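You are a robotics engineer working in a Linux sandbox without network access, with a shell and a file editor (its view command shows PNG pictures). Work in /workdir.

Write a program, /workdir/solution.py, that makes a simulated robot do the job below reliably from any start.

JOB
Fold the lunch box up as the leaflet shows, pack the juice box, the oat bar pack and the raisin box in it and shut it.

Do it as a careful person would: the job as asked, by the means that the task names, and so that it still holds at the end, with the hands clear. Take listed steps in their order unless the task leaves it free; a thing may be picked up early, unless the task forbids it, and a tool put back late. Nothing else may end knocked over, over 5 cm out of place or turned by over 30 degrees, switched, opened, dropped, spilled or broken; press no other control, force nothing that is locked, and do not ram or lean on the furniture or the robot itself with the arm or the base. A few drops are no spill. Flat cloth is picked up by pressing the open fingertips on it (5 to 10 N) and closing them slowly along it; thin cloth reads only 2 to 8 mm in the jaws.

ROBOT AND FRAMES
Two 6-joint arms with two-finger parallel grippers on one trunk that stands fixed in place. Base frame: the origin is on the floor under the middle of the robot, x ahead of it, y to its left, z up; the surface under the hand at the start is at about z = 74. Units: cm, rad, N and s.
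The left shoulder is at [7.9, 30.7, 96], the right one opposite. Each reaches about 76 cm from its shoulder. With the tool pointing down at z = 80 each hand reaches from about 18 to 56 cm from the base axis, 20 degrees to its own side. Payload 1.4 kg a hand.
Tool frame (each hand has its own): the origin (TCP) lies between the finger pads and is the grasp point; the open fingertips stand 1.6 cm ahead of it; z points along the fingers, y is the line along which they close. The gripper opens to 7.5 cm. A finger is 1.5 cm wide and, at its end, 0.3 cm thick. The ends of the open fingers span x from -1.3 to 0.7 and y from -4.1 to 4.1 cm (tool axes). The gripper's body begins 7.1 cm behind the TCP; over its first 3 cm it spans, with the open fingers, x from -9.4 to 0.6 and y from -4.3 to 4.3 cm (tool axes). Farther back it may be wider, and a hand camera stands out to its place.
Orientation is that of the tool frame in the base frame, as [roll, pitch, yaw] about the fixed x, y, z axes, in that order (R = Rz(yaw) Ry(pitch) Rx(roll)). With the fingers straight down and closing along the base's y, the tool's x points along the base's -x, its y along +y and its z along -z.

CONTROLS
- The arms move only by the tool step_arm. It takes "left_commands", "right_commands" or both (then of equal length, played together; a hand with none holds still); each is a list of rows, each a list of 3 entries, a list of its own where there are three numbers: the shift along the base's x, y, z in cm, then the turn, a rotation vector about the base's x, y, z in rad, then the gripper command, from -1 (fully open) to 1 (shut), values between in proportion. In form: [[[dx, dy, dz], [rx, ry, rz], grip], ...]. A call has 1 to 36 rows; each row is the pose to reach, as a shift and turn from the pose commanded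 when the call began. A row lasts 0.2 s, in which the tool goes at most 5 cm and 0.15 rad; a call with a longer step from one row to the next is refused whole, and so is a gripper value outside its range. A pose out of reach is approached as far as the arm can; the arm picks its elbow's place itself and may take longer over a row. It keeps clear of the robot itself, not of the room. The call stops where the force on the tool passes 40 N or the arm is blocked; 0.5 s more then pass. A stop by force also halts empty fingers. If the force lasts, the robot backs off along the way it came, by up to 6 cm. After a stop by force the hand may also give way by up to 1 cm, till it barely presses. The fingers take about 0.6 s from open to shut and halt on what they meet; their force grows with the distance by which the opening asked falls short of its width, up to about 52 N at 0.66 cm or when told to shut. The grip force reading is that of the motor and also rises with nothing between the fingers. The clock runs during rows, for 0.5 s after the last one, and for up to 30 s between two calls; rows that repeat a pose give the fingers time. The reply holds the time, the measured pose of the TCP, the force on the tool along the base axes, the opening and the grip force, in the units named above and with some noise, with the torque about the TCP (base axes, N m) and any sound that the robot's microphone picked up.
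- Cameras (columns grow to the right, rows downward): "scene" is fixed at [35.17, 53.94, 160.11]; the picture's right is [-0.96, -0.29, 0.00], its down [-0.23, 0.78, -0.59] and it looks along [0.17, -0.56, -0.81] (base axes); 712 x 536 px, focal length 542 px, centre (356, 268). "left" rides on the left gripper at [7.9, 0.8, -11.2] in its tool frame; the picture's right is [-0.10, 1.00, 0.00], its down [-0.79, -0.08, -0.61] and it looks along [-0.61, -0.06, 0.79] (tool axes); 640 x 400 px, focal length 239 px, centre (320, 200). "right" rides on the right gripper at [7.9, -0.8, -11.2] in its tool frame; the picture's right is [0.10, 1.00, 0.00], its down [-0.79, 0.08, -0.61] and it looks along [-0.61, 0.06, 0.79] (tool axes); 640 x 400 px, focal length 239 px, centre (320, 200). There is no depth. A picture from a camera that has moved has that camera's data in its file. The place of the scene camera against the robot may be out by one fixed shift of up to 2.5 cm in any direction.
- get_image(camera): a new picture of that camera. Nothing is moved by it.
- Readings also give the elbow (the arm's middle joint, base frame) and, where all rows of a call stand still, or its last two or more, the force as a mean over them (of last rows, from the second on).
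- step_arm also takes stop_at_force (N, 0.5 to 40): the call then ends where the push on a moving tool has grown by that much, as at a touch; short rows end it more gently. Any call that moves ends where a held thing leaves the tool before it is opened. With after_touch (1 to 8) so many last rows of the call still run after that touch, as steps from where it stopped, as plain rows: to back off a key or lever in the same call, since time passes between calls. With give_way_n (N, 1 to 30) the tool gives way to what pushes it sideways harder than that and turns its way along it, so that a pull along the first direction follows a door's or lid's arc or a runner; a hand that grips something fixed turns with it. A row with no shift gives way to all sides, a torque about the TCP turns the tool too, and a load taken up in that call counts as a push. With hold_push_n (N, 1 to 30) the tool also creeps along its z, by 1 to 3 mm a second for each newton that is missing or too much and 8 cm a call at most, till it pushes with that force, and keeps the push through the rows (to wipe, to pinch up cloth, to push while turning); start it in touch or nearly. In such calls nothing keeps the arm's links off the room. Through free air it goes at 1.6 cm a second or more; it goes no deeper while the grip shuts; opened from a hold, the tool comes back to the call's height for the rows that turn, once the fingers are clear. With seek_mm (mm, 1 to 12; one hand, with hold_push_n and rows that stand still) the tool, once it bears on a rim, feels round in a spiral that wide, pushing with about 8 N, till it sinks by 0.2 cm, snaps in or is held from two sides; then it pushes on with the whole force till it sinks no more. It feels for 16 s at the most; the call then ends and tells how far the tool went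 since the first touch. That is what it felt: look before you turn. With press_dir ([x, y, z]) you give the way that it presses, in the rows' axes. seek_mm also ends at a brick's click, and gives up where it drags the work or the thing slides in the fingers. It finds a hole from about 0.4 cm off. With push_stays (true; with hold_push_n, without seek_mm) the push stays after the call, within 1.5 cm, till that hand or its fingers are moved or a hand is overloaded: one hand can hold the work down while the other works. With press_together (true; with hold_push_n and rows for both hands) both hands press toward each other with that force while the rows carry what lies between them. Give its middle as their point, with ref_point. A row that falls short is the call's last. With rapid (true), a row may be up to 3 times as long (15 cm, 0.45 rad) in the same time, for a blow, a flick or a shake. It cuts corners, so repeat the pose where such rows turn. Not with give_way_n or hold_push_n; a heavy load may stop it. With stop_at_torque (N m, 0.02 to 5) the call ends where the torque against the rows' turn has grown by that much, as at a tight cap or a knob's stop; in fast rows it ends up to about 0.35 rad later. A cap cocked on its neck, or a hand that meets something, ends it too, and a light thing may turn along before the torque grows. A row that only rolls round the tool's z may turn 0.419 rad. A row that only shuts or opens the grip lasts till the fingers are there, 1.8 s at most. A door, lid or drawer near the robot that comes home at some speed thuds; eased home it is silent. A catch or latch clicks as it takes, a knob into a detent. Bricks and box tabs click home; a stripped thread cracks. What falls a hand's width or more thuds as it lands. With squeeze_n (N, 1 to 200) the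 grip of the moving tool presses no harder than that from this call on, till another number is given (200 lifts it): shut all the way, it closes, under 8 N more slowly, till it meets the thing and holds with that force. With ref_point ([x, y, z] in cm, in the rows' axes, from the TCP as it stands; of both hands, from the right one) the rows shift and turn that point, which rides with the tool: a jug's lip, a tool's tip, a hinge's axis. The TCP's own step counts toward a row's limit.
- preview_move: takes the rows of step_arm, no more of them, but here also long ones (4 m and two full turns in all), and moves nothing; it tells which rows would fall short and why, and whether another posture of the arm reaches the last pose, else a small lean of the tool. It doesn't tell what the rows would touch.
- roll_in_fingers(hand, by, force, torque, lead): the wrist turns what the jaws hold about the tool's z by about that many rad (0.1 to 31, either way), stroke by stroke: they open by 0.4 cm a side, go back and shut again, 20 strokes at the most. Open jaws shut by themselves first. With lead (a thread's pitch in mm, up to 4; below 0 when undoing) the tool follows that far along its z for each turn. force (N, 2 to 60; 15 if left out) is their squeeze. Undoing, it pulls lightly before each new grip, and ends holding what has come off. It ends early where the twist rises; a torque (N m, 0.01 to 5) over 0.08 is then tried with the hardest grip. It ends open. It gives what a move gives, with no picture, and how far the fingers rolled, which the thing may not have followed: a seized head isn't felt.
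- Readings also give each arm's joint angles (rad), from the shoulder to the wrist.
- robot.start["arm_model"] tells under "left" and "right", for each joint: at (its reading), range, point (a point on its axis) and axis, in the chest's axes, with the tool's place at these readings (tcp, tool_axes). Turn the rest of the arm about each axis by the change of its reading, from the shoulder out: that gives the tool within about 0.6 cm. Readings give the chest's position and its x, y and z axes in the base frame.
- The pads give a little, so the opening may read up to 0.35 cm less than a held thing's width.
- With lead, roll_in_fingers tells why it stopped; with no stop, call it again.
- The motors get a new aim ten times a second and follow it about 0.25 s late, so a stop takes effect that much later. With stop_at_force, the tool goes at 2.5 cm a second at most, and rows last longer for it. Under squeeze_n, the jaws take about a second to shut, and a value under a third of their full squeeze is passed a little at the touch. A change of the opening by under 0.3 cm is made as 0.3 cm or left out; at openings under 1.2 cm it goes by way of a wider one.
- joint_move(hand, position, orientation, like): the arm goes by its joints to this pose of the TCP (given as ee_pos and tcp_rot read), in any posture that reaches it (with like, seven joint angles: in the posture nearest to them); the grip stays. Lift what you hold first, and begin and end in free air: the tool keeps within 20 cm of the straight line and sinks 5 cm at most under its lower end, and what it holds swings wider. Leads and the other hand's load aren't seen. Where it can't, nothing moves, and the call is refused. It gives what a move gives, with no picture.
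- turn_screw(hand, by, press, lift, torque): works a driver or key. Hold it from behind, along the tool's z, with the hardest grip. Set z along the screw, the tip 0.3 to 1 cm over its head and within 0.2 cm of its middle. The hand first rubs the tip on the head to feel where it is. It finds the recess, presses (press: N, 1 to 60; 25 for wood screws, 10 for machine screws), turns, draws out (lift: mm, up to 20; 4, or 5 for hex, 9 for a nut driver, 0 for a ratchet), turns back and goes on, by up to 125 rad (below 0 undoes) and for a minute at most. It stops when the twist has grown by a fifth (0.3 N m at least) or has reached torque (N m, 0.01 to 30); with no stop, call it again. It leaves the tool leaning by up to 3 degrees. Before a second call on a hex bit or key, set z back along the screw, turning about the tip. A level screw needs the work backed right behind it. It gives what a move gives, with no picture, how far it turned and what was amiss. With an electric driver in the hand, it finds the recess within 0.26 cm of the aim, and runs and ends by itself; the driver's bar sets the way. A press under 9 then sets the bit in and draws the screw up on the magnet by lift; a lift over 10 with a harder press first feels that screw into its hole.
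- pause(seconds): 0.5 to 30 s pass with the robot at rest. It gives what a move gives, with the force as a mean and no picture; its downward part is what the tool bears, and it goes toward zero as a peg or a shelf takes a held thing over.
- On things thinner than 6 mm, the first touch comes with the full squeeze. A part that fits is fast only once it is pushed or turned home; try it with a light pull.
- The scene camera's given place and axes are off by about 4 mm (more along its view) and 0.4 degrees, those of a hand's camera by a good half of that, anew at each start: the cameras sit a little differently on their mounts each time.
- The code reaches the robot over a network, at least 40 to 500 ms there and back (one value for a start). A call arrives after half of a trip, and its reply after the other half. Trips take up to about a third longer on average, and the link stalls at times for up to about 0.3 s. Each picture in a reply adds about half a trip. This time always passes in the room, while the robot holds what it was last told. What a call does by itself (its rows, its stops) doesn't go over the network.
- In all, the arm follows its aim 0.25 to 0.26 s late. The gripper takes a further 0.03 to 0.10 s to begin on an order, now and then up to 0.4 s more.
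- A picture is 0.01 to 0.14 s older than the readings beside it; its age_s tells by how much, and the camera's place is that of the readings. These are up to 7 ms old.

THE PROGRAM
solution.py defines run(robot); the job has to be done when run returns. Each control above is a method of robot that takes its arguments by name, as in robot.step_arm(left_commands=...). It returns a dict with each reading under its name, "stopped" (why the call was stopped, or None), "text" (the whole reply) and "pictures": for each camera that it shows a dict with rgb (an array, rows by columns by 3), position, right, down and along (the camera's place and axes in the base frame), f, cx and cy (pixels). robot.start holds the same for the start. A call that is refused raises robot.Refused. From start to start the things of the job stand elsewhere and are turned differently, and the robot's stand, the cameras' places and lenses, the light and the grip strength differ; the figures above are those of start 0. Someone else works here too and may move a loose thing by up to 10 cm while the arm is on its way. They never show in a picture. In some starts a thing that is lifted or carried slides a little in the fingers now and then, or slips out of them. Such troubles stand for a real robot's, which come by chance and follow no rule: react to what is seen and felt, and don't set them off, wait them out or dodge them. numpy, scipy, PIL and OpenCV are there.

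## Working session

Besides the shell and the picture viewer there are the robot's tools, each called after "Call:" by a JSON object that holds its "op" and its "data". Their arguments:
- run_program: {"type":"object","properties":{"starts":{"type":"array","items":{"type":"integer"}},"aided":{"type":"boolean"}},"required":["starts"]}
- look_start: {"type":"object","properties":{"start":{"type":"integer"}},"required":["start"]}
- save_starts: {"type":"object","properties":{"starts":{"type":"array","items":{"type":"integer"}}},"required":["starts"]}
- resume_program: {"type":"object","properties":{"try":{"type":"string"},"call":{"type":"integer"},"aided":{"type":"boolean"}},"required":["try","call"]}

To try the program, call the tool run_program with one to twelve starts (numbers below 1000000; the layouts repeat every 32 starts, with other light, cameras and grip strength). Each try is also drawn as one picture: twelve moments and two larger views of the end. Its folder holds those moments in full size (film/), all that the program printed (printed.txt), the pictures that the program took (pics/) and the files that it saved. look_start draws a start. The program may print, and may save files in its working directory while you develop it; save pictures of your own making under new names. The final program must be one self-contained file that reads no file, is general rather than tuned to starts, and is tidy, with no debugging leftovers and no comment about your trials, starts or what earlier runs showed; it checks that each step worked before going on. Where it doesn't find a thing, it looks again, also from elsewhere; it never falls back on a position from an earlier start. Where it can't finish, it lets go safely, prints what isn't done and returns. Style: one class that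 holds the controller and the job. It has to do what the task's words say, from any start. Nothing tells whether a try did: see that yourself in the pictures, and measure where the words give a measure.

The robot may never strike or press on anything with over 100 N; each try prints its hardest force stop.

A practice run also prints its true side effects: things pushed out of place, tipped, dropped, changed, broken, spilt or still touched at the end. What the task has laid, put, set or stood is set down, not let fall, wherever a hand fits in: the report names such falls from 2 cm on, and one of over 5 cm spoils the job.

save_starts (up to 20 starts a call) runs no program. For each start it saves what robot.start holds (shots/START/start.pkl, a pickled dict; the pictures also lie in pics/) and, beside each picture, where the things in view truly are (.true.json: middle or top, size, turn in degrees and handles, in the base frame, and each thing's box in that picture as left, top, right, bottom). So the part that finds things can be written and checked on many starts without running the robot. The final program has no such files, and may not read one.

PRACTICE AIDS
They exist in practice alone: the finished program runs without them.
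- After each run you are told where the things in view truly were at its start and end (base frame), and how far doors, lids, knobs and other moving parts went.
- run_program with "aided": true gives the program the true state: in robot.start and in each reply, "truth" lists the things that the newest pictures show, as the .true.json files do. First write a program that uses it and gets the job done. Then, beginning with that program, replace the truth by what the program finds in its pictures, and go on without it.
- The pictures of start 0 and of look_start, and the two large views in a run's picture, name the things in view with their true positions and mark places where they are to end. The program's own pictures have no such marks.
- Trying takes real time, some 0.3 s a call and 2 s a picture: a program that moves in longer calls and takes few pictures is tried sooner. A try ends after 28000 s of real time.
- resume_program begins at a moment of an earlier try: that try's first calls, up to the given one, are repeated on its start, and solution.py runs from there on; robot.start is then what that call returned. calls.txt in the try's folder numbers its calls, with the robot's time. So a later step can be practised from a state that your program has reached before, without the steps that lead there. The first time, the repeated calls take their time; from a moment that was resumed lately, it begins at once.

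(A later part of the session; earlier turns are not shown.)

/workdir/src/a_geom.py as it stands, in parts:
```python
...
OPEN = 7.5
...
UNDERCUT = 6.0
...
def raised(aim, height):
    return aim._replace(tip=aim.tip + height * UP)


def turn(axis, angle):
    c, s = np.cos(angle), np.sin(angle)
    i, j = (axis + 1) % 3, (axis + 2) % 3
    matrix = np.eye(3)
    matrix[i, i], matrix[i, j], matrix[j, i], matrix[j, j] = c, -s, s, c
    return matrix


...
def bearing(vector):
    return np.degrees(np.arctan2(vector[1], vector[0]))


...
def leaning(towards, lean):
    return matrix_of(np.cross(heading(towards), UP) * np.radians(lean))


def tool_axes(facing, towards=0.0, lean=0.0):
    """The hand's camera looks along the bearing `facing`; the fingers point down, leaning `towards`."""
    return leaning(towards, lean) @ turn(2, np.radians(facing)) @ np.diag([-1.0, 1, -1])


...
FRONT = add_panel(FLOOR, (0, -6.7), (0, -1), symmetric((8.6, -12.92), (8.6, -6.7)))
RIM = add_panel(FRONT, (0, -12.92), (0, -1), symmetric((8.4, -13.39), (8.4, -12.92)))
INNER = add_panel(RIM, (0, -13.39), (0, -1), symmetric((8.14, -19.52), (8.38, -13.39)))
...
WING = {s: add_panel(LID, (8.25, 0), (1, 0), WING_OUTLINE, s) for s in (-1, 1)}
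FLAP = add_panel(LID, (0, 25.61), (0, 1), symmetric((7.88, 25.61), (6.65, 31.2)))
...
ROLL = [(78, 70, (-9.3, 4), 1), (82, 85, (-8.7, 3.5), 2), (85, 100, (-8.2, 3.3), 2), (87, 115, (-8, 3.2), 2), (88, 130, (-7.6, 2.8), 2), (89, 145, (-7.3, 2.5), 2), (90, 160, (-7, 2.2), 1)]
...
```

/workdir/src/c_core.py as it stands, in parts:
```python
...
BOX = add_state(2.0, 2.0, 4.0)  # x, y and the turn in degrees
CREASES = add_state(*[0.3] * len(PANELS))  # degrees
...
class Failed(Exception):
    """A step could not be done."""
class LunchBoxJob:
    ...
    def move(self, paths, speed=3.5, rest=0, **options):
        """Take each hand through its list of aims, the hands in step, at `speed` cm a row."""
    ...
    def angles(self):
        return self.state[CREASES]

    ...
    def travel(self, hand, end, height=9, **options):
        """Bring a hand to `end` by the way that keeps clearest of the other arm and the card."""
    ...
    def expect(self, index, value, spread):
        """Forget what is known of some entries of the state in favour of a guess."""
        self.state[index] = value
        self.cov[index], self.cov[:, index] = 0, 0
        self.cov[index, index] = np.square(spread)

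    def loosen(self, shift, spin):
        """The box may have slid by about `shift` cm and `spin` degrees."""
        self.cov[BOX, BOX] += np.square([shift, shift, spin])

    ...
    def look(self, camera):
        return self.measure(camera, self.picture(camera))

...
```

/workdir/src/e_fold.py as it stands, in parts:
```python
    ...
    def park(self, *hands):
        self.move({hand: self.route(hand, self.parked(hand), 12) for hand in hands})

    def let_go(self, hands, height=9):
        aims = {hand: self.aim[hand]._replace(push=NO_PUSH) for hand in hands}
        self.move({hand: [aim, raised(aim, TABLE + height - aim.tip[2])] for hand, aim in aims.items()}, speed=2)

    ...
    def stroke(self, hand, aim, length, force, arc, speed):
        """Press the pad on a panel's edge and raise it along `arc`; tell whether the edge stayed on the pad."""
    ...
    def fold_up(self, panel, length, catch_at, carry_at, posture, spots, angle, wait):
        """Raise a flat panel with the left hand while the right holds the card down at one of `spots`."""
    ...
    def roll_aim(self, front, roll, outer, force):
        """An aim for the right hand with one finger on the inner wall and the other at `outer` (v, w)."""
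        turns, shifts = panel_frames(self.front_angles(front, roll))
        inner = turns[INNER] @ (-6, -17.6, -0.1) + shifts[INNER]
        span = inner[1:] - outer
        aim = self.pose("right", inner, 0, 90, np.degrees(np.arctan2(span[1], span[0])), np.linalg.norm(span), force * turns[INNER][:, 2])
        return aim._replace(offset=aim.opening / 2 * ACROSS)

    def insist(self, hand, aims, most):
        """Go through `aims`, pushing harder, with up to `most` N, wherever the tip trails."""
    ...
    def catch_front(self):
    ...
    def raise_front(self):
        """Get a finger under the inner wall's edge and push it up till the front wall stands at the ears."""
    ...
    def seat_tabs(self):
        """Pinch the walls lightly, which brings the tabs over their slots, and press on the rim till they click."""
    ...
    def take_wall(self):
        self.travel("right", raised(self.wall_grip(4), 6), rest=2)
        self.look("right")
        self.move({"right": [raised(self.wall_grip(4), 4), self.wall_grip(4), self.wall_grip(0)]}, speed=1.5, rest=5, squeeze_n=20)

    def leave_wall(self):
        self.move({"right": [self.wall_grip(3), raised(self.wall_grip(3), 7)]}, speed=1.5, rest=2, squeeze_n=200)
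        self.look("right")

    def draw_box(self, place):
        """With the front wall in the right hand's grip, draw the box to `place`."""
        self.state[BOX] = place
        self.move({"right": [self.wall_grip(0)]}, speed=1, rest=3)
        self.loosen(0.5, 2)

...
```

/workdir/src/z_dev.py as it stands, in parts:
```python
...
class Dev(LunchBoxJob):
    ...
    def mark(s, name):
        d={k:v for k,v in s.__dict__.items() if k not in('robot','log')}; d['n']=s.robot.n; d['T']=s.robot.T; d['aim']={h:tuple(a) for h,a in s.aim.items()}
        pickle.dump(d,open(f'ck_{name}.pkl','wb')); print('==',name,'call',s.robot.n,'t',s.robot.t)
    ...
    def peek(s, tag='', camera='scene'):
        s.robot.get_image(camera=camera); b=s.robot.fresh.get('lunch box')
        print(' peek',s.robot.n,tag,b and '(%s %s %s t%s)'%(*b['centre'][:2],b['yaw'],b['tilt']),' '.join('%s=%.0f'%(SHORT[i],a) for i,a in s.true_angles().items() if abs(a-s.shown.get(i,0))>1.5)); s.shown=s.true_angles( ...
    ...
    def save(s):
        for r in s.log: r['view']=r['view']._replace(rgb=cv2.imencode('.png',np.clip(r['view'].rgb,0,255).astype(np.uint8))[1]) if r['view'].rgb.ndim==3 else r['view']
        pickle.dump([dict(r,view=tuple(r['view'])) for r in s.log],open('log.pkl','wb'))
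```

```bash
cd /workdir; cat src/d_job.py src/e_fold.py
```

```text
    # ------------------------------------------------------------ getting ready

    def calibrate(self):
        """Look at the flat blank from several postures of each arm."""
        middle = self.at(0, 4)
        for hand in HANDS:
            self.move({hand: [self.parked(hand)]})
        for hand in HANDS:
            views = []
            for shift, height, facing in ((0, 17, 0), (4, 11, 65), (-4, 12, -65), (-8, 8, 0)):
                spot = middle + (0, -4 * SIGN[hand] * 0 + shift, height)
                spot = spot + heading(bearing(shoulder(hand) - spot)) * max(0, np.linalg.norm((spot - shoulder(hand))[:2]) - 50)
                outward = bearing(spot - shoulder(hand))
                self.move({hand: [self.within_reach(hand, Aim(spot, tool_axes(outward + facing, outward, 12), OPEN))]}, rest=3)
                views.append(self.picture(hand))
                self.measure(hand, views[-1])
            self.find_fingertips(hand, views)
            self.move({hand: [self.parked(hand)]})

    @staticmethod
    def parked(hand):
        return Aim(np.array([26.0, 42.0 * SIGN[hand], TABLE + 20]), tool_axes(0), OPEN)

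    # ------------------------------------------------------------ holding and sliding the card

    def press(self, aims, push, height=9):
        """Put each hand's shut fingers on its aim and push; less hard, if the arm counts as blocked."""
        self.move({hand: self.route(hand, raised(aim, 1.5), height) for hand, aim in aims.items()})
        self.move({hand: [aim] for hand, aim in aims.items()}, speed=1)
        for share in (1, 0.8, 0.6):
            with suppress(Failed):
                return self.move({hand: [aim._replace(push=share * push)] for hand, aim in aims.items()}, speed=2)
        raise Failed("the card could not be pressed down")

    def room_for(self, hand, aim, other, folds):
        """How far a hand stays from the spheres `other`, the table, and the card at each of the angles `folds`."""
        balls = self.balls(hand, aim)
        from_tip = np.linalg.norm(balls[:, :3] - self.in_box_frame(aim.tip), axis=1)
        swaying = balls + np.outer(0.08 * from_tip, (0, 0, 0, 1))
        over_table = (swaying[:, 2] - swaying[:, 3])[from_tip > 3].min()
        return min(gap_between(balls, other), min(gap_to_card(swaying, angles) for angles in folds) + 2, over_table + 2.5)

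    def best_hold(self, hand, spots, work, folds):
        """The aim on one of `spots` that keeps clearest of the other hand at the aims `work`, and its room."""
        other, aims = np.vstack([self.balls(OTHER[hand], aim) for aim in work + [self.parked(OTHER[hand])]]), []
        for spot, facing, towards, lean in product(spots, range(-90, 91, 30), (-30, 0, 30, 60), (12, 24, 34, 44)):
            tip = self.at(*spot, 0.2)
            outward = bearing(tip - shoulder(hand))
            aims.append(Aim(tip, tool_axes(outward - SIGN[hand] * facing, outward - SIGN[hand] * towards, lean)))
        rooms = [(aim, self.room_for(hand, aim, other, folds)) for aim in aims if self.can_reach(hand, aim)]
        return max(rooms, key=lambda pair: min(pair[1], 4) - pair[0].axes[2, 2], default=(None, 0))

    def hold_down(self, hand, best, room, force, brace=(0, 0)):
        """Press the card to the table for the other hand's work, braced along `brace` against its push."""
        print('   pin', best and (self.in_box_frame(best.tip), round(room, 2), round(bearing(-best.axes[:, 0])), round(bearing(best.axes[:, 2])), round(np.degrees(np.arccos(-best.axes[2, 2])))))
        if room < 1.8:
            raise Failed("there is no room to hold the card down")
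        self.park(OTHER[hand])
        self.press({hand: best}, self.at(*brace, -force) - self.at(0, 0))
        self.st(hand)

    def release(self, hand):
        self.park(OTHER[hand])
        self.let_go([hand])
        self.park(hand)

    def park(self, *hands):
        self.move({hand: self.route(hand, self.parked(hand), 12) for hand in hands})

    def let_go(self, hands, height=9):
        aims = {hand: self.aim[hand]._replace(push=NO_PUSH) for hand in hands}
        self.move({hand: [aim, raised(aim, TABLE + height - aim.tip[2])] for hand, aim in aims.items()}, speed=2)

    def sliding_track(self, hand, tips):
        """Aims for a fingertip along `tips`, as far as the hand can follow them."""
        tracks = []
        for facing in (0, -45, -90):
            tracks.append([])
            for tip in tips:
                aims = (Aim(tip, tool_axes(facing * SIGN[hand], bearing(tip - shoulder(hand)), lean)) for lean in (15, 10, 5, 0, 20, 25, 30, 35))
                aim = next((aim for aim in aims if self.can_reach(hand, aim)), None)
                if aim is None or tip[0] < self.edge + 2.5 or np.linalg.norm((tip - shoulder(hand))[:2]) < 24:
                    break
                tracks[-1].append(aim)
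        return max(tracks, key=len)

    def slide(self, shift, spin):
        """With a fingertip on each of two far-apart panels, shift and turn the blank as far as the hands can."""
        middle, parts, tracks = self.at(0, MIDDLE), np.linspace(0, 1, 13), {hand: [] for hand in HANDS}
        for panel, axes in zip(PANELS, panel_frames(self.angles)[0]):
            spot = self.at(*panel.outline.mean(0), 0.2)
            tips = [middle + part * shift + turn(2, np.radians(part * spin)) @ (spot - middle) for part in parts]
            for hand in HANDS if np.ptp(panel.outline, axis=0).min() > 3 and axes[2, 2] > 0.99 else ():
                tracks[hand].append([(aim, spheres(hand, aim)) for aim in self.sliding_track(hand, tips)])

        def merit(pair):
            fits = [np.linalg.norm(a.tip - b.tip) > 22 and a.tip[1] > b.tip[1] + 8 and gap_between(p, q) > 2.5 for (a, p), (b, q) in zip(*pair)]
            steps = (fits + [False]).index(False)
            return steps, steps and np.linalg.norm(pair[0][0][0].tip - pair[1][0][0].tip)

        pair = max(((a, b) for a in tracks["left"] for b in tracks["right"]), key=merit)
        steps = merit(pair)[0]
        if steps < 2:
            return False
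        paths = {hand: [aim for aim, _ in track[:steps]] for hand, track in zip(HANDS, pair)}
        self.press({hand: path[0] for hand, path in paths.items()}, -SLIDE_PRESS * UP)
        before = np.array([self.where(hand)[0] for hand in HANDS])
        self.drag(paths)
        after = np.array([self.where(hand)[0] for hand in HANDS])
        self.let_go(HANDS, 12)
        turned = wrap(bearing(after[0] - after[1]) - bearing(before[0] - before[1]))
        self.state[BOX[:2]] = (after.mean(0) + turn(2, np.radians(turned)) @ (self.at(0, 0) - before.mean(0)))[:2]
        self.state[BOX[2]] = wrap(self.state[BOX[2]] + turned)
        self.loosen(1.5, 3 + 0.1 * abs(turned))
        return True

    def drag(self, paths):
        """Draw pressing fingertips along their paths, and pull harder where they trail at the end."""
        pulls = {}
        for hand, path in paths.items():
            ways = np.diff([aim.tip for aim in path], axis=0)
            pulls[hand] = [aim._replace(push=SLIDE_PRESS * (0.45 * way / (np.linalg.norm(way) + 0.03) - UP)) for aim, way in zip(path[1:], ways)]
        self.move(pulls, speed=1.5, rest=1)

    # ------------------------------------------------------------ folding

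    @staticmethod
    def swing(panel, along, radius, angle, drop=0.0):
        """The spot (box frame) `angle` degrees round a hinge that lies on the table."""
        _, hinge, outward, _ = PANELS[panel]
        c, s = np.cos(np.radians(angle)), np.sin(np.radians(angle))
        return (*(hinge + along * np.abs(outward[::-1]) + radius * c * outward), radius * s - drop)

    def edge_aim(self, hand, panel, along, posture, radius, angle=0, inward=0.0, down=0.0):
        """An aim for the open hand's outer finger, with its pad on a panel's edge."""
        outward = np.append(PANELS[panel].outward, 0)
        push = -inward * (np.cos(np.radians(angle)) * outward + np.sin(np.radians(angle)) * UP) - down * UP
        box, opening = turn(2, np.radians(self.state[BOX[2]])), OPEN - max(0, angle - 38) / 6
        axes = leaning(bearing(-outward), UNDERCUT) @ tool_axes(*posture[:2], np.interp(angle, (38, 60), (0, posture[2])))
        offset = np.sign(axes[:, 1] @ outward) * opening / 2 * ACROSS
        return self.within_reach(hand, Aim(self.at(*self.swing(panel, along, radius, angle, 0.1)), box @ axes, opening, box @ push, offset))

    def stroke(self, hand, aim, length, force, arc, speed):
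        """Press the pad on a panel's edge and raise it along `arc`; tell whether the edge stayed on the pad."""
        self.move({hand: [raised(aim(length + 1), 1)]})
        self.move({hand: [aim(length + 1, 0, 0, 1.5), aim(length - 0.3, 0, 0, 1.5), aim(length - 0.3, 0, force, 1.5)]}, speed=0.6)
        self.move({hand: [aim(length - 0.3, *step) for step in [(0, force, 0)] + arc]}, speed=speed)
        slip = np.linalg.norm((self.where(hand, self.aim[hand].offset)[0] - self.aim[hand].tip)[:2])
        print('   stroke', force, round(slip,1)); self.st(hand); self.peek('', hand)
        self.move({hand: [aim(length - 0.3, arc[-1][0]), raised(aim(length + 1.5, 20), 1)]}, speed=1.5)
        return slip < 1.5

    def catch_edge(self, hand, panel, along, length, posture):
        """Lift a flat panel by the friction of a finger pad on its edge; the gap that this leaves gives a second stroke its hold."""
        aim = partial(self.edge_aim, hand, panel, along, posture)
        self.travel(hand, raised(aim(length + 1), 5), rest=2)
        self.look(hand)
        for force in (7.5, 8.5, 7, 9.5, 8):
            self.stroke(hand, aim, length, force, [(angle, force, 0) for angle in (12, 24, 36)], 0.25)
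            self.stroke(hand, aim, length, force, [(angle, force - max(0, angle - 30) / 8, -min(angle / 10, 2)) for angle in (12, 24, 36, 48, 60)], 0.4)
            self.move({hand: [raised(aim(length + 1), 6)]}, rest=2)
            self.expect(CREASES[panel], 25, 12)
            self.loosen(0.4, 1)
            if self.look(hand) and self.angles[panel] > 15:
                return
        raise Failed("a panel's edge could not be lifted")

    def carry_aim(self, hand, panel, along, posture, radius, angle, drop=0.0, force=0.0):
        """An aim for the shut fingers, with their side against a panel."""
        outward, a = np.append(PANELS[panel].outward, 0), np.radians(angle)
        spot = self.swing(panel, along, radius, angle, drop) + 0.35 * max(0, np.sin(a + np.pi / 4)) * outward
        return self.pose(hand, spot, *posture, push=force * (np.cos(a) * UP - np.sin(a) * outward))

    def folded(self, panel, *angles):
        return [np.where(np.arange(len(PANELS)) == panel, angle, self.angles) for angle in angles]

    def fold_up(self, panel, length, catch_at, carry_at, posture, spots, angle, wait):
        """Raise a flat panel with the left hand while the right holds the card down at one of `spots`."""
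        work = [self.edge_aim("left", panel, catch_at, posture, length, a) for a in (0, 36, 60)]
        work += [raised(work[0], 6)] + [self.carry_aim("left", panel, carry_at, posture, length - 1.7, a) for a in (30, 60, 100, angle)]
        self.hold_down("right", *self.best_hold("right", spots, work, self.folded(panel, 90, angle - 8)), 18, 3 * PANELS[panel].outward)
        if self.angles[panel] < 8:
            self.catch_edge("left", panel, catch_at, length, posture)
        self.crease("left", panel, carry_at, length, angle, posture, wait)
        self.release("right")

    def crease(self, hand, panel, along, length, angle, posture, wait):
        """Carry a panel that stands off the table `angle` degrees round its hinge and let it spring back."""
        aim, start = partial(self.carry_aim, hand, panel, along, posture), self.angles[panel]

        def carrying(angle):
            return aim(length - 0.7, angle, 1.1, 1.5) if angle < 80 else aim(length - 1.7, angle, 0, 2.2)

        outside = aim(length + 1, start, 1.3)
        self.move({hand: [raised(outside, 5)._replace(opening=self.aim[hand].opening), raised(outside, 5), outside]})
        arc = [carrying(a) for a in np.linspace(start, angle, int((angle - start) / 10))]
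        self.move({hand: arc + [aim(length - 1.7, angle, 0, 5)]}, speed=0.7)
        self.wait(wait)
        self.st(hand); self.peek('held', hand)
        rest = 0.53 * angle
        back = [aim(length - 1.7, a) for a in np.linspace(angle, rest - 12, 5)]
        clear = aim(length + 1, rest - 25)
        self.move({hand: back + [clear, raised(clear, 5)]}, speed=1.5, rest=2)
        self.expect(CREASES[panel], rest, 8)
        self.loosen(0.3, 1)
        self.look(hand)

    def ear_aim(self, s, t, way, angle, opening=0.0):
        """An aim with the fingers astride the top of an ear that stands at `angle`; `way` says which way round."""
        turns, shifts = panel_frames(self.folded(EAR[s, t], angle)[0])
        axes = turn(2, np.radians(self.state[BOX[2]])) @ turns[EAR[s, t]]
        x, z = axes @ (0, way * t, 0), axes @ (-s, 0, 0)
        spot = turns[EAR[s, t]] @ (s * 12.7, t * (10.6 + 0.4 * way), 0) + shifts[EAR[s, t]]
        return Aim(self.at(*spot), np.c_[x, np.cross(z, x), z], opening)

    def plan_ear(self, s, t):
        """The hand and the way round for twisting an ear that leave the most room to hold the card down."""
        plans = []
        for hand, way in product(HANDS, (-1, 1)):
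            work = [self.ear_aim(s, t, way, angle, 2) for angle in (max(8, self.angles[EAR[s, t]]), 50, 100, 155)]
            if all(self.can_reach(hand, aim) for aim in work):
                spots = list(product((-5, 0, 5), (10, 18) if hand == "right" else (-10, -17) if self.angles[FRONT] < 45 else ()))
                plans.append((self.best_hold(OTHER[hand], spots, work + [raised(work[0], 5)], [self.angles]), hand, way))
        print('   plans', [(round(p[0][1], 1), *p[1:]) for p in plans])
        return max(plans, key=lambda plan: plan[0][1], default=((None, 0), None, None))

    def fold_ear(self, s, t):
        hold, hand, way = self.plan_ear(s, t)
        self.hold_down(OTHER[hand], *hold, 14)
        self.twist_ear(hand, s, t, way)
        self.release(OTHER[hand])

    def twist_ear(self, hand, s, t, way):
        """Grip an ear and twist it so far round its hinge that it springs back to a right angle."""
        ear, aim, farthest = EAR[s, t], partial(self.ear_aim, s, t, way), 162 + 4 * t
        start = max(8, self.angles[ear])
        self.travel(hand, raised(aim(start, 4.5), 5), rest=2)
        self.look(hand)
        astride = aim(start, 4.5)._replace(tip=aim(self.angles[ear]).tip)
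        self.move({hand: [raised(astride, 3), astride, aim(start)]}, speed=1.5, rest=2)
        self.st(hand); self.peek('gripped', hand)
        self.move({hand: [aim(angle) for angle in np.linspace(start, farthest, 12)]}, speed=1, rest=10)
        self.st(hand); self.peek('held', hand)
        self.move({hand: [aim(angle) for angle in np.linspace(farthest, 90, 6)] + [aim(90, 2.5), raised(aim(90, 2.5), 6)]}, speed=1.5, rest=2)
        self.expect(CREASES[ear], 90, 6)
        self.cov[CREASES[SIDE[s]], CREASES[SIDE[s]]] += 2**2
        self.loosen(0.2, 1)
        self.look(hand)

    def wall_aim(self, v, w, opening=0.0, inward=0.0, up=0.0):
        """An aim for the right hand's leading finger behind the inner wall."""
        return self.pose("right", (-6, v, w), 0, 90, 45, opening, np.array([0, inward, up]))._replace(offset=opening / 2 * ACROSS)

    def front_angles(self, front, roll):
        angles = self.angles.copy()
        angles[[FRONT, RIM, INNER]] = front, roll / 4, 3 * roll / 4
        return angles

    def roll_aim(self, front, roll, outer, force):
        """An aim for the right hand with one finger on the inner wall and the other at `outer` (v, w)."""
        turns, shifts = panel_frames(self.front_angles(front, roll))
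        inner = turns[INNER] @ (-6, -17.6, -0.1) + shifts[INNER]
        span = inner[1:] - outer
        aim = self.pose("right", inner, 0, 90, np.degrees(np.arctan2(span[1], span[0])), np.linalg.norm(span), force * turns[INNER][:, 2])
        return aim._replace(offset=aim.opening / 2 * ACROSS)

    def insist(self, hand, aims, most):
        """Go through `aims`, pushing harder, with up to `most` N, wherever the tip trails."""
        extra = NO_PUSH
        for aim in aims:
            for _ in range(4):
                push = aim.push + extra
                push = push * min(1, most / np.linalg.norm(push))
                self.move({hand: [aim._replace(push=push)]}, speed=0.8)
                miss = aim.tip - self.where(hand, aim.offset)[0]
                extra = push - aim.push + 1.2 * miss
                if np.linalg.norm(miss) < 0.5 or np.linalg.norm(aim.push + extra) > most + 1:
                    break
            self.st(hand, self.aim[hand].push); self.peek('', hand)

    def fold_front(self):
        """Raise the front wall, roll the inner wall over the ears and press its tabs home."""
        work = [self.edge_aim("right", FRONT, 0, (0, 0, 0), 12.8), self.wall_aim(-6.5, 7.8, 6)] + [self.roll_aim(*step) for step in ROLL[:3]]
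        sweep = [self.front_angles(90, roll) for roll in (30, 60, 90)]
        self.hold_down("left", *self.best_hold("left", list(product((-3, -1, 1), (1.5, 2.5))), work, sweep), 20, (0, -3))
        self.catch_front()
        self.mark('caught')
        self.raise_front()
        self.insist("right", [self.roll_aim(*step) for step in ROLL[:3]], 8)
        self.let_go(["left"], 14)
        self.park("left")
        self.insist("right", [self.roll_aim(*step) for step in ROLL[3:]], 8)
        self.mark('rolled')
        self.seat_tabs()

    def catch_front(self):
        aim = partial(self.edge_aim, "right", FRONT, 0, (0, 0, 0))
        self.travel("right", raised(aim(13.8), 5), rest=2)
        self.look("right")
        self.stroke("right", aim, 12.8, 9.5, [(angle, 9.5, -min(angle / 6, 1.5)) for angle in (6, 12, 18, 22)], 0.3)
        self.stroke("right", aim, 12.6, 7, [(angle, 7 - max(0, angle - 20) / 6, -min(angle / 6, 1.5)) for angle in (6, 12, 20, 28, 36)], 0.5)
        self.move({"right": [raised(aim(14.5), 7)]}, speed=1.5, rest=2)
        self.expect(CREASES[[FRONT, RIM, INNER]], (3, 5, 22), (5, 2, 12))
        self.look("right")

    def raise_front(self):
        """Get a finger under the inner wall's edge and push it up till the front wall stands at the ears."""
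        turns, shifts = panel_frames(self.angles)
        _, v, w = turns[INNER] @ (0, -19.52, 0) + shifts[INNER]
        outside, under = self.wall_aim(v - 1.5, max(0.1, w - 1.6)), self.wall_aim(v + 0.8, max(0.1, w - 1.6), 0, 0.7)
        self.move({"right": [raised(outside, 4), outside, under]}, speed=2)
        self.move({"right": [self.wall_aim(*step) for step in ((-15.5, 4.5, 0, 0.8, 1.2), (-13, 6.3, 3, 1.2, 1.2), (-10.5, 7.4, 6, 1.5, 0.7), (-6.5, 7.8, 6, 1.5, 0))]}, speed=0.8)
        self.st("right"); self.peek('up', "right")

    def seat_aim(self, tilt, force=0.0, opening=0.0):
        """An aim with the right hand astride the rolled wall, tilted so that its palm bears on the rim."""
        aim = self.pose("right", (-6, -6.5, 0.8), 0, 180, tilt, opening, -force * UP)
        palm = np.array([-8, 0, -8.0])
        return aim._replace(tip=aim.tip + aim.axes @ palm, offset=palm)

    def seat_tabs(self):
        """Pinch the walls lightly, which brings the tabs over their slots, and press on the rim till they click."""
        self.sounds = ""
        self.move({"right": [self.seat_aim(4, 0, 1.2), self.seat_aim(4)]}, speed=1, rest=6, squeeze_n=3)
        self.st("right"); self.peek('pinch', "right")
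        for force in (10, 16, 22, 26):
            self.move({"right": [self.seat_aim(22, self.aim["right"].push[2] * -1), self.seat_aim(22, force)]}, speed=1, rest=3)
            self.st("right"); self.peek(force, "right")
            if "click" in self.sounds:
                break
        self.move({"right": [self.seat_aim(22), self.seat_aim(22, 0, 3), raised(self.seat_aim(22, 0, 3), 10)]}, speed=1.5, rest=2, squeeze_n=200)
        self.expect(CREASES[[FRONT, RIM, INNER]], 90, 1)
        self.loosen(0.6, 1.5)
        self.look("right")

    def wall_grip(self, opening):
        """An aim with the right hand astride the finished front wall."""
        return self.pose("right", (-2, -6.47, 3.4), 0, 0, 0, opening)

    def take_wall(self):
        self.travel("right", raised(self.wall_grip(4), 6), rest=2)
        self.look("right")
        self.move({"right": [raised(self.wall_grip(4), 4), self.wall_grip(4), self.wall_grip(0)]}, speed=1.5, rest=5, squeeze_n=20)

    def leave_wall(self):
        self.move({"right": [self.wall_grip(3), raised(self.wall_grip(3), 7)]}, speed=1.5, rest=2, squeeze_n=200)
        self.look("right")

    def draw_box(self, place):
        """With the front wall in the right hand's grip, draw the box to `place`."""
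        self.state[BOX] = place
        self.move({"right": [self.wall_grip(0)]}, speed=1, rest=3)
        self.loosen(0.5, 2)

    def lid_frame(self, back, lid):
        """The lid's axes and origin (box frame) with the back wall and the lid at these angles."""
        angles = self.angles.copy()
        angles[[BACK, LID]] = back, lid
        turns, shifts = panel_frames(angles)
        return turns, shifts

    def flap_grip(self, back, opening):
        turns, shifts = self.lid_frame(back, back / 4)
        slope = np.degrees(np.arctan2(turns[FLAP][2, 1], turns[FLAP][1, 1])) % 360
        return self.pose("left", turns[FLAP] @ (-2, 29.2, 0) + shifts[FLAP], 0, 90, slope - 90, opening)

    def lid_aim(self, back, lid, radius, force=0.0, forward=0.0):
        turns, shifts = self.lid_frame(back, lid)
        spot = turns[LID] @ (0, 12.91 + radius, -0.3) + shifts[LID]
        return self.pose("left", spot, 0, -90, np.interp(back + lid, (60, 150), (55, 20)), 0, force * turns[LID][:, 2] - forward * ACROSS)

    def raise_back(self):
        self.take_wall()
        self.move({"right": [self.wall_grip(0)._replace(push=-4 * UP)]})
        self.travel("left", raised(self.flap_grip(0, 4), 6), rest=2)
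        self.look("left")
        self.move({"left": [raised(self.flap_grip(0, 4), 3), self.flap_grip(0, 4), self.flap_grip(0, 0)]}, speed=1.5, rest=4)
        self.move({"left": [self.flap_grip(angle, 0) for angle in (8, 16, 24, 30)]}, speed=1, rest=2)
        self.st("left"); self.peek('lifted', 'right')
        self.move({"left": [self.flap_grip(14, 0), self.flap_grip(14, 4), raised(self.flap_grip(14, 4), 7)]}, speed=1.5, rest=2)
        self.expect(CREASES[[BACK, LID]], (14, 2), (6, 3))
        self.look("left")
        self.mark('lifted')
        back, lid = self.angles[[BACK, LID]]
        outside = self.lid_aim(max(3, back - 6), lid, 15)
        self.move({"left": [raised(outside, 12), outside, self.lid_aim(max(3, back - 6), lid, 11.5)]}, speed=2)
        for b in (30, 45, 60, 75, 90):
            self.move({"left": [self.lid_aim(b, b / 6, np.interp(b, (45, 90), (11.5, 6)), 1.5)]}, speed=1)
            self.st("left"); self.peek(b, 'right')
        self.mark('back')
```

```bash
cd /workdir; cat src/z_dev.py; cat mk; ls dev; cat dev/f4.py; cat dev/off.py; ls
```

```text
import pickle, os, time
np.set_printoptions(precision=1, suppress=True, linewidth=220)
TRUE_NAMES = {SIDE[-1]:'left side',SIDE[1]:'right side',EAR[-1,-1]:'left front ear',EAR[-1,1]:'left back ear',EAR[1,-1]:'right front ear',EAR[1,1]:'right back ear',FRONT:'front wall',RIM:'wall top',INNER:'inner wall',BACK:'back wall',LID:'lid',WING[-1]:'left lid wing',WING[1]:'right lid wing',FLAP:'lid flap'}
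SHORT = {SIDE[-1]:'S-',SIDE[1]:'S+',EAR[-1,-1]:'Ef-',EAR[-1,1]:'Eb-',EAR[1,-1]:'Ef+',EAR[1,1]:'Eb+',FRONT:'F',RIM:'R',INNER:'I',BACK:'B',LID:'L',WING[-1]:'W-',WING[1]:'W+',FLAP:'Fl'}
class Spy:
    def __init__(s, robot):
        s.robot=robot; s.start=robot.start; s.Refused=robot.Refused; s.n=0; s.T={}; s.fresh={}; s.note(robot.start); s.t=0
    def note(s, r):
        if r.get('truth'):
            s.fresh={t['name'].replace('lunch box ',''):t for t in r['truth']}; s.T.update(s.fresh)
        s.t=r.get('time',getattr(s,'t',0))
        extra={k:v for k,v in r.items() if not(k.startswith(('left_','right_','chest','left joints','right joints')) or k in('text','time','pictures','truth','arm_model')) and v and not k.startswith('stopped in')}
        if extra: print('   !', s.n, str(extra).replace('hand out of reach, approached as far as the arm can','')[:130])
        return r
    def __getattr__(s, name):
        def call(**kw):
            s.n+=1; return s.note(getattr(s.robot,name)(**kw))
        return call
class Dev(LunchBoxJob):
    use_truth=False; quiet=False; shown={}
    def __init__(s, robot, resume=None):
        spy=Spy(robot); s.log=[]
        if resume:
            d=pickle.load(open(resume,'rb')); spy.n=d.pop('n'); spy.T=d.pop('T'); s.gains={c:np.float32([.96,1,1.04]) for c in('scene',*HANDS)}; s.__dict__.update(d); s.reading=robot.start; s.robot=spy; s.aim={h:Aim(*a[:4],*([a[4] if np.ndim(a[4]) else a[4]*ACROSS] if len(a)>4 else [])) for h,a in s.aim.items()}
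        else: super().__init__(spy)
    def mark(s, name):
        d={k:v for k,v in s.__dict__.items() if k not in('robot','log')}; d['n']=s.robot.n; d['T']=s.robot.T; d['aim']={h:tuple(a) for h,a in s.aim.items()}
        pickle.dump(d,open(f'ck_{name}.pkl','wb')); print('==',name,'call',s.robot.n,'t',s.robot.t)
    def true_angles(s): return {i:s.robot.fresh[n]['now'] for i,n in TRUE_NAMES.items() if n in s.robot.fresh}
    def measure(s, camera, view):
        ta=s.true_angles(); rec=dict(n=s.robot.n,camera=camera,view=view,state=s.state.copy(),cov=s.cov.copy(),truth=dict(s.robot.fresh),cit=s.camera_in_tool); s.log.append(rec)
        if s.use_truth:
            for i,a in ta.items(): s.expect(CREASES[i],a,.7)
        fit_box.debug=None; before=s.state[BOX].copy()
        f=super().measure(camera, view); rec['after']=s.state.copy(); rec['dbg']=fit_box.debug
        b=s.robot.fresh.get('lunch box')
        if not s.quiet or not f:
            dbg=fit_box.debug
            print(' look',s.robot.n,camera[0],'%d/%d'%(dbg[1].sum(),dbg[2].sum()) if dbg else '', 'box' if f else 'BAD',s.state[BOX].round(1),b and '(%s %s %s t%s)'%(*b['centre'][:2],b['yaw'],b['tilt']),
              ' '.join('%s%.0f'%(SHORT[i]+'=',s.angles[i])+('(%.0f)'%ta[i] if i in ta and abs(ta[i]-s.angles[i])>1.5 else '') for i in SHORT if abs(s.angles[i]-rec['state'][CREASES[i]])>1.5 or abs(ta.get(i,s.angles[i])-s.angles[i])>3))
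        return f
    def peek(s, tag='', camera='scene'):
        s.robot.get_image(camera=camera); b=s.robot.fresh.get('lunch box')
        print(' peek',s.robot.n,tag,b and '(%s %s %s t%s)'%(*b['centre'][:2],b['yaw'],b['tilt']),' '.join('%s=%.0f'%(SHORT[i],a) for i,a in s.true_angles().items() if abs(a-s.shown.get(i,0))>1.5)); s.shown=s.true_angles()
    def st(s, h, tag=''):
        tip,ax=s.where(h,s.aim[h].offset); print('  ',tag,h[0],'aim',s.in_box_frame(s.aim[h].tip),'err',tip-s.aim[h].tip,'F',s.reading[h+'_wrist_force'],'w',s.reading[h+'_gripper_width'])
    def save(s):
        for r in s.log: r['view']=r['view']._replace(rgb=cv2.imencode('.png',np.clip(r['view'].rgb,0,255).astype(np.uint8))[1]) if r['view'].rgb.ndim==3 else r['view']
        pickle.dump([dict(r,view=tuple(r['view'])) for r in s.log],open('log.pkl','wb'))
#!/bin/bash
# mk name: solution.py = src parts + dev hooks + dev/name.py ; mk final: without hooks
cd /workdir
if [ "$1" = final ]; then cat src/[a-y]_*.py > solution.py; else cat src/[a-x]_*.py src/z_dev.py dev/$1.py > solution.py; fi
python3 -m py_compile solution.py
arms.py
body.py
body2.py
cal.pkl
coll.py
e1.py
e2.py
e3.py
e4.py
e5.py
f1.py
f2.py
f3.py
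f4.py
f5.py
f6.py
f7.py
f8.py
geo0.py
kin.py
lib0.py
off.py
opt.py
opt2.py
poses.pkl
scenes0.png
scenes1.png
scenes2.png
scenes3.png
showfit.py
span.py
stiff.py
t1.py
t10.py
t11.py
t12.py
t13.py
t14.py
t2.py
t3.py
t4.py
t5.py
t6.py
t7.py
t8.py
top.py
v.png
vis.py
def run(robot):
    global UNDERCUT
    j=Dev(robot,'/workdir/runs/076_start22/ck_caught.pkl'); j.use_truth=True; j.edge=19; h='right'
    def show(tag):
        j.robot.get_image(camera=h); ta=j.true_angles(); tip,ax=j.where(h,j.aim[h].offset)
        print(tag,'tip',np.round(j.in_box_frame(tip),2).tolist(),'uc %.1f'%np.degrees(np.arcsin(ax[1,2])),'F',j.reading[h+'_wrist_force'],[ta.get(k) for k in (FRONT,RIM,INNER)])
    try:
        def aim(r,a=0,P=0,down=0): return j.edge_aim(h,INNER,0,(0,0,0),r,min(a,90),P,down)._replace(opening=OPEN,offset=j.edge_aim(h,INNER,0,(0,0,0),6).offset)
        L=6.13
        for uc,P,top in ((6,11,22),(6,11,22),(3,11,22),(6,11,50)):
            UNDERCUT=uc
            j.move({h:[raised(aim(L+1),1)]})
            j.move({h:[aim(L+1,0,0,1.5),aim(L-.3,0,0,1.5),aim(L-.3,0,P,1.5)]},speed=.6)
            j.move({h:[aim(L-.3,a,P,0) for a in np.linspace(0,top,4)]},speed=.25); show('top')
            j.move({h:[aim(L-.3,top),raised(aim(L+1.5,20),1)]},speed=1.5); show('off')
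    except Failed as e: print('FAILED',e)
import pickle,json,glob,sys,time
src=''.join(open(f).read() for f in sorted(glob.glob('/workdir/src/[a-x]_*.py'))+['/workdir/src/z_dev.py'])
exec(compile(src,'sol','exec'))
POSES=pickle.load(open('/workdir/dev/poses.pkl','rb'))
def start(k): return pickle.load(open(f'/workdir/shots/{k}/start.pkl','rb'))
def truepose(k): p=POSES[k]; return np.array([p[0],p[1],np.degrees(p[2])])
class Fake:
    def __init__(s,k): s.start=start(k); s.Refused=Exception
def rundir(n): return sorted(glob.glob('/workdir/runs/%03d_*'%n))
def load_log(d):
    L=pickle.load(open(d+'/log.pkl','rb'))
    for r in L: v=r['view']; r['view']=View(cv2.imdecode(v[0],1),*v[1:])
    return L
__pycache__
dev
mk
mont
pics
runs
shots
solution.py
src
start0
```

```bash
cd /workdir; python3 - <<'E'
import re
p='src/e_fold.py'; s=open(p).read()
s=s.replace("""        box, opening = turn(2, np.radians(self.state[BOX[2]])), OPEN - max(0, angle - 38) / 6
        axes = leaning(bearing(-outward), UNDERCUT) @ tool_axes(*posture[:2], np.interp(angle, (38, 60), (0, posture[2])))
""","""        lean = np.interp(angle, (38, 60), (0, posture[2]))
        box, opening = turn(2, np.radians(self.state[BOX[2]])), OPEN - lean / 5.5
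        axes = leaning(bearing(-outward), UNDERCUT) @ tool_axes(*posture[:2], lean)
""")
a=s.index("    def catch_front(self):"); b=s.index("    def raise_front(self):")
s=s[:a]+'''    def catch_front(self):
        aim = partial(self.edge_aim, "right", INNER, 0, (0, 0, 0))
        self.travel("right", raised(aim(7.1), 5), rest=2)
        self.look("right")
        for force in (11, 12, 10, 11.5, 9):
            self.stroke("right", aim, 6.13, force, [(angle, force, 0) for angle in (17, 34, 52)], 0.25)
            self.stroke("right", aim, 6.13, force - 3, [(angle, force - 3 - max(0, angle - 30) / 12, -min(angle / 15, 1.5)) for angle in (15, 30, 45, 60, 75)], 0.4)
            self.move({"right": [raised(aim(7.8), 7)]}, speed=1.5, rest=2)
            self.expect(CREASES[[FRONT, RIM, INNER]], (2, 5, 18), (3, 3, 12))
            self.loosen(0.4, 1)
            if self.look("right") and self.angles[[FRONT, RIM, INNER]] @ (2, 1, 1) > 12:
                return
        raise Failed("the front wall's edge could not be lifted")

'''+s[b:]
open(p,'w').write(s)
E
cat > dev/f4.py <<'E'
def run(robot):
    j=Dev(robot,'/workdir/runs/076_start22/ck_caught.pkl'); j.use_truth=True; j.edge=19; h='right'
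    try:
        j.catch_front(); j.mark('caught')
        j.raise_front()
        j.insist("right", [j.roll_aim(*step) for step in ROLL[:3]], 8)
        j.let_go(["left"], 14)
        j.park("left")
        j.insist("right", [j.roll_aim(*step) for step in ROLL[3:]], 8)
        j.mark('rolled')
        j.seat_tabs(); j.peek('seated'); j.mark('front')
    except Failed as e: print('FAILED',e)
    j.save()
E
./mk f4
```

```text
(no output)
```

Call:
{"op": "resume_program", "data": {"try": "076_start22", "call": 182, "aided": true}}

```text
start 22: the program ran to its end; ended at 562 s after 49 calls; force stops 0; side effects: none; picture: runs/079_start22/film.png
truly, at the start (base frame, cm): lunch box middle [38.9, 14.1, 74.1], turned 13.0 degrees; juice box middle [52.2, -18.5, 75.5], turned -35.0 degrees; lunch box inside top [38.9, 14.2, 74.2], turned 13.0 degrees; oat bar pack middle [36.4, -24.3, 74.9], turned -127.0 degrees; raisin box middle [22.9, -16.9, 75.0], turned 37.0 degrees; lunch box left side middle [27.5, 11.4, 74.1], turned to -0.0 degrees (shut 90.0, open 0.0); lunch box left front ear middle [29.6, 2.3, 74.1], turned to -0.0 degrees (shut 90.0, open 0.0); lunch box left back ear middle [25.4, 20.6, 74.1], turned to 0.0 degrees (shut 90.0, open 0.0); lunch box front wall middle [41.1, 4.5, 74.1], turned to -0.0 degrees (shut 90.0, open 0.0); lunch box back wall middle [36.7, 23.6, 74.1], turned to -0.0 degrees (shut 90.0, open 0.0); lunch box wall top middle [41.9, 1.2, 74.1], turned to -0.0 degrees (shut 90.0, open 0.0); lunch box inner wall middle [42.6, -2.0, 74.1], turned to -0.0 degrees (shut 90.0, open 0.0); lunch box right side middle [50.3, 16.7, 74.1], turned to -0.0 degrees (shut 90.0, open 0.0); lunch box left lid wing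 middle [24.2, 30.8, 74.1], turned to 0.0 degrees (shut 90.0, open 0.0); lunch box lid middle [34.6, 32.8, 74.1], turned to 0.0 degrees (shut 90.0, open 0.0); lunch box right front ear middle [52.4, 7.5, 74.1], turned to -0.0 degrees (shut 90.0, open 0.0)
truly, at the end (base frame, cm): lunch box middle [39.8, 5.8, 74.1], turned -1.0 degrees; juice box middle [52.2, -18.5, 75.5], turned -35.0 degrees; oat bar pack middle [36.4, -24.3, 74.9], turned -127.0 degrees; raisin box middle [22.9, -16.9, 75.0], turned 37.0 degrees; lunch box wall top middle [39.8, -0.7, 80.3], turned to 88.9 degrees (shut 90.0, open 0.0); lunch box left front ear middle [34.1, -0.7, 77.2], turned to 89.6 degrees (shut 90.0, open 0.0); lunch box inner wall middle [39.8, -0.4, 77.3], turned to 90.5 degrees (shut 90.0, open 0.0); lunch box front wall middle [39.8, -1.0, 77.2], turned to 89.6 degrees (shut 90.0, open 0.0); lunch box left side middle [31.2, 5.9, 77.2], turned to 89.2 degrees (shut 90.0, open 0.0); lunch box right front ear middle [45.5, -0.8, 77.2], turned to 89.6 degrees (shut 90.0, open 0.0); lunch box left back ear middle [34.2, 12.5, 77.2], turned to 86.0 degrees (shut 90.0, open 0.0); lunch box right side middle [48.5, 5.7, 77.2], turned to 89.2 degrees (shut 90.0, open 0.0); lunch box right back ear middle [45.6, 12.4, 77.2], turned to 85.7 degrees (shut 90.0, open 0.0); lunch box back wall middle [40.0, 15.6, 74.1], turned to -0.0 degrees (shut 90.0, open 0.0); lunch box lid flap middle [40.2, 34.1, 74.1], turned to 0.0 degrees (shut 90.0, open 0.0); lunch box left lid wing middle [29.5, 25.5, 74.1], turned to 0.2 degrees (shut 90.0, open 0.0)
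truly, parts that move: lunch box left side turns from 90 (shut) to 0 (open) degrees: -0 at the start, -0 to 89.2 on the way, 89.2 at the end; lunch box left front ear turns from 90 (shut) to 0 (open) degrees: -0 at the start, -0 to 90.9 on the way, 89.6 at the end; lunch box left back ear turns from 90 (shut) to 0 (open) degrees: 0 at the start, 0 to 86.7 on the way, 86 at the end; lunch box front wall turns from 90 (shut) to 0 (open) degrees: -0 at the start, -0 to 90.5 on the way, 89.6 at the end; lunch box back wall turns from 90 (shut) to 0 (open) degrees: -0 at the start, -1.9 to 0.2 on the way, -0 at the end; lunch box wall top turns from 90 (shut) to 0 (open) degrees: -0 at the start, -0.6 to 89.7 on the way, 88.9 at the end; lunch box inner wall turns from 90 (shut) to 0 (open) degrees: -0 at the start, -0.5 to 127.3 on the way, 90.5 at the end; lunch box right side turns from 90 (shut) to 0 (open) degrees: -0 at the start, -0 to 89.2 on the way, 89.2 at the end
 look 184 r 109/157 box [38.6  5.   0.1] (38.6 5.1 0.0 t0) 
   stroke 11 3.9
    r aim [  0.  -17.    4.5] err [ 0.9  3.8 -1.3] F [1.8, 0.4, -0.2] w 7.51
 peek 188  (38.6 5.1 0.0 t0) 
   stroke 8 1.0
    r aim [ -0.  -14.9   5.5] err [-0.2 -0.9 -0.5] F [-3.5, -5.8, 1.0] w 7.51
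 peek 193  (38.6 5.1 0.0 t0) R=17 I=44
 look 196 r 135/177 box [38.6  4.9  0. ] (38.6 5.1 0.0 t0) F=0
== caught call 196 t 513.9
    r aim [-6.  -6.5  7.8] err [0.1 0.4 0.4] F [-1.9, -1.7, 0.7] w 6.05
 peek 199 up (38.6 5.1 0.0 t0) Ef-=89 Ef+=89 F=83 R=11 I=31
   [-0.   0.9 -0.3] r aim [-6.  -4.4  8.9] err [ 0.  -0.1 -0.3] F [-3.1, -1.8, 1.5] w 6.93
 peek 202  (38.6 5.1 0.0 t0) Ef+=91 F=90
   [-0.1  1.  -1.1] r aim [-6.  -3.4  7.7] err [-0.  -0.2 -0.1] F [-3.9, -2.5, 2.8] w 6.95
 peek 204  (38.6 5.1 0.0 t0) R=22 I=47
   [-0.   0.6 -1. ] r aim [-6.  -2.9  6.5] err [0.  0.1 0.2] F [-4.3, -2.3, 2.9] w 6.21
 peek 206  (38.6 5.1 0.0 t0) R=31 I=59
   [ 0.  -0.7 -1.9] r aim [-6.  -2.9  5.2] err [ 0.1 -0.   0.2] F [-1.6, -1.8, 2.3] w 5.53
 peek 210  (38.6 5.1 0.0 t0) R=29 I=81
   [-0.1 -1.2 -1.8] r aim [-6.  -3.3  4.2] err [0.1 0.1 0.4] F [-2.6, -1.6, 4.0] w 4.54
 peek 212  (38.6 4.9 0.0 t0) R=25 I=95
   ! 214 {'stopped': 'stopped in row 1 (right hand): the held thing left the tool; the commanded pose is now the measured one'}
   [-0.3 -1.4 -2.9] r aim [-6.  -4.   3.3] err [-0.3 -1.  -0.7] F [-1.8, -0.7, 2.3] w 3.44
 peek 217  (38.3 3.6 0.0 t0) S+=86 Ef+=90 R=29 I=115
   ! 219 {'stopped': 'stopped in row 1 (right hand): the held thing left the tool; the commanded pose is now the measured one'}
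   [0. 0. 0.] r aim [-5.9 -6.2  2.1] err [0. 0. 0.] F [-0.2, 0.0, 0.6] w 2.21
 peek 220  (38.8 4.4 0.0 t0) R=38 I=120
== rolled call 220 t 544.5
    r aim [ 2.5 -6.5  8.2] err [0.1 0.3 0.7] F [-3.5, -4.4, 3.7] w 1.12
 peek 222 pinch (39.1 5.1 -1.0 t0) R=50 I=126
    r aim [ 4.4 -6.5  5.2] err [0.6 0.4 1.9] F [-3.4, -0.6, 14.4] w 0.61
 peek 224 10 (39.7 5.4 -1.0 t4) R=56 I=124
    r aim [ 4.4 -6.5  5.2] err [0.6 0.5 1.7] F [-3.9, -1.4, 20.0] w 0.67
 peek 226 16 (39.7 5.4 -1.0 t3) R=74 I=106
   ! 227 {'heard': 'click, click'}
    r aim [ 4.4 -6.5  5.2] err [0.4 0.5 1.4] F [-5.6, -1.5, 26.3] w 0.67
 peek 228 22 (39.8 5.4 -1.0 t1) R=90 I=91
 look 230 r 217/245 box [39.8  5.6 -0.4] (39.8 5.8 -1.0 t0) S+=89 Ef-=90 Ef+=90
 peek 231 seated (39.8 5.8 -1.0 t0) 
== front call 231 t 560.3
```

```bash
cd /workdir
cat > dev/f4.py <<'E'
def run(robot):
    j=Dev(robot,'/workdir/runs/079_start22/ck_front.pkl'); j.use_truth=True; j.edge=19; h='right'
    try:
        j.take_wall(); j.draw_box((39,0,0)); j.leave_wall(); j.park('right'); j.mark('moved')
        j.fold_up(WING[1],5.52,21.4,21.4,(-90,-90,20),list(product((-4,-2,0),(14.5,17,20))),150,1); j.peek('w+'); j.mark('w1')
        j.fold_up(WING[-1],5.52,21.4,22,(90,-90,15),list(product((4,2,0),(14.5,17,20))),150,1); j.peek('w-'); j.mark('w2')
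        j.fold_up(FLAP,5.59,0,0,(0,0,20),list(product((-3,0,3),(14,16))),175,15); j.peek('flap'); j.mark('flap')
    except Failed as e: print('FAILED',e)
    j.save()
E
./mk f4
```

```text
(no output)
```

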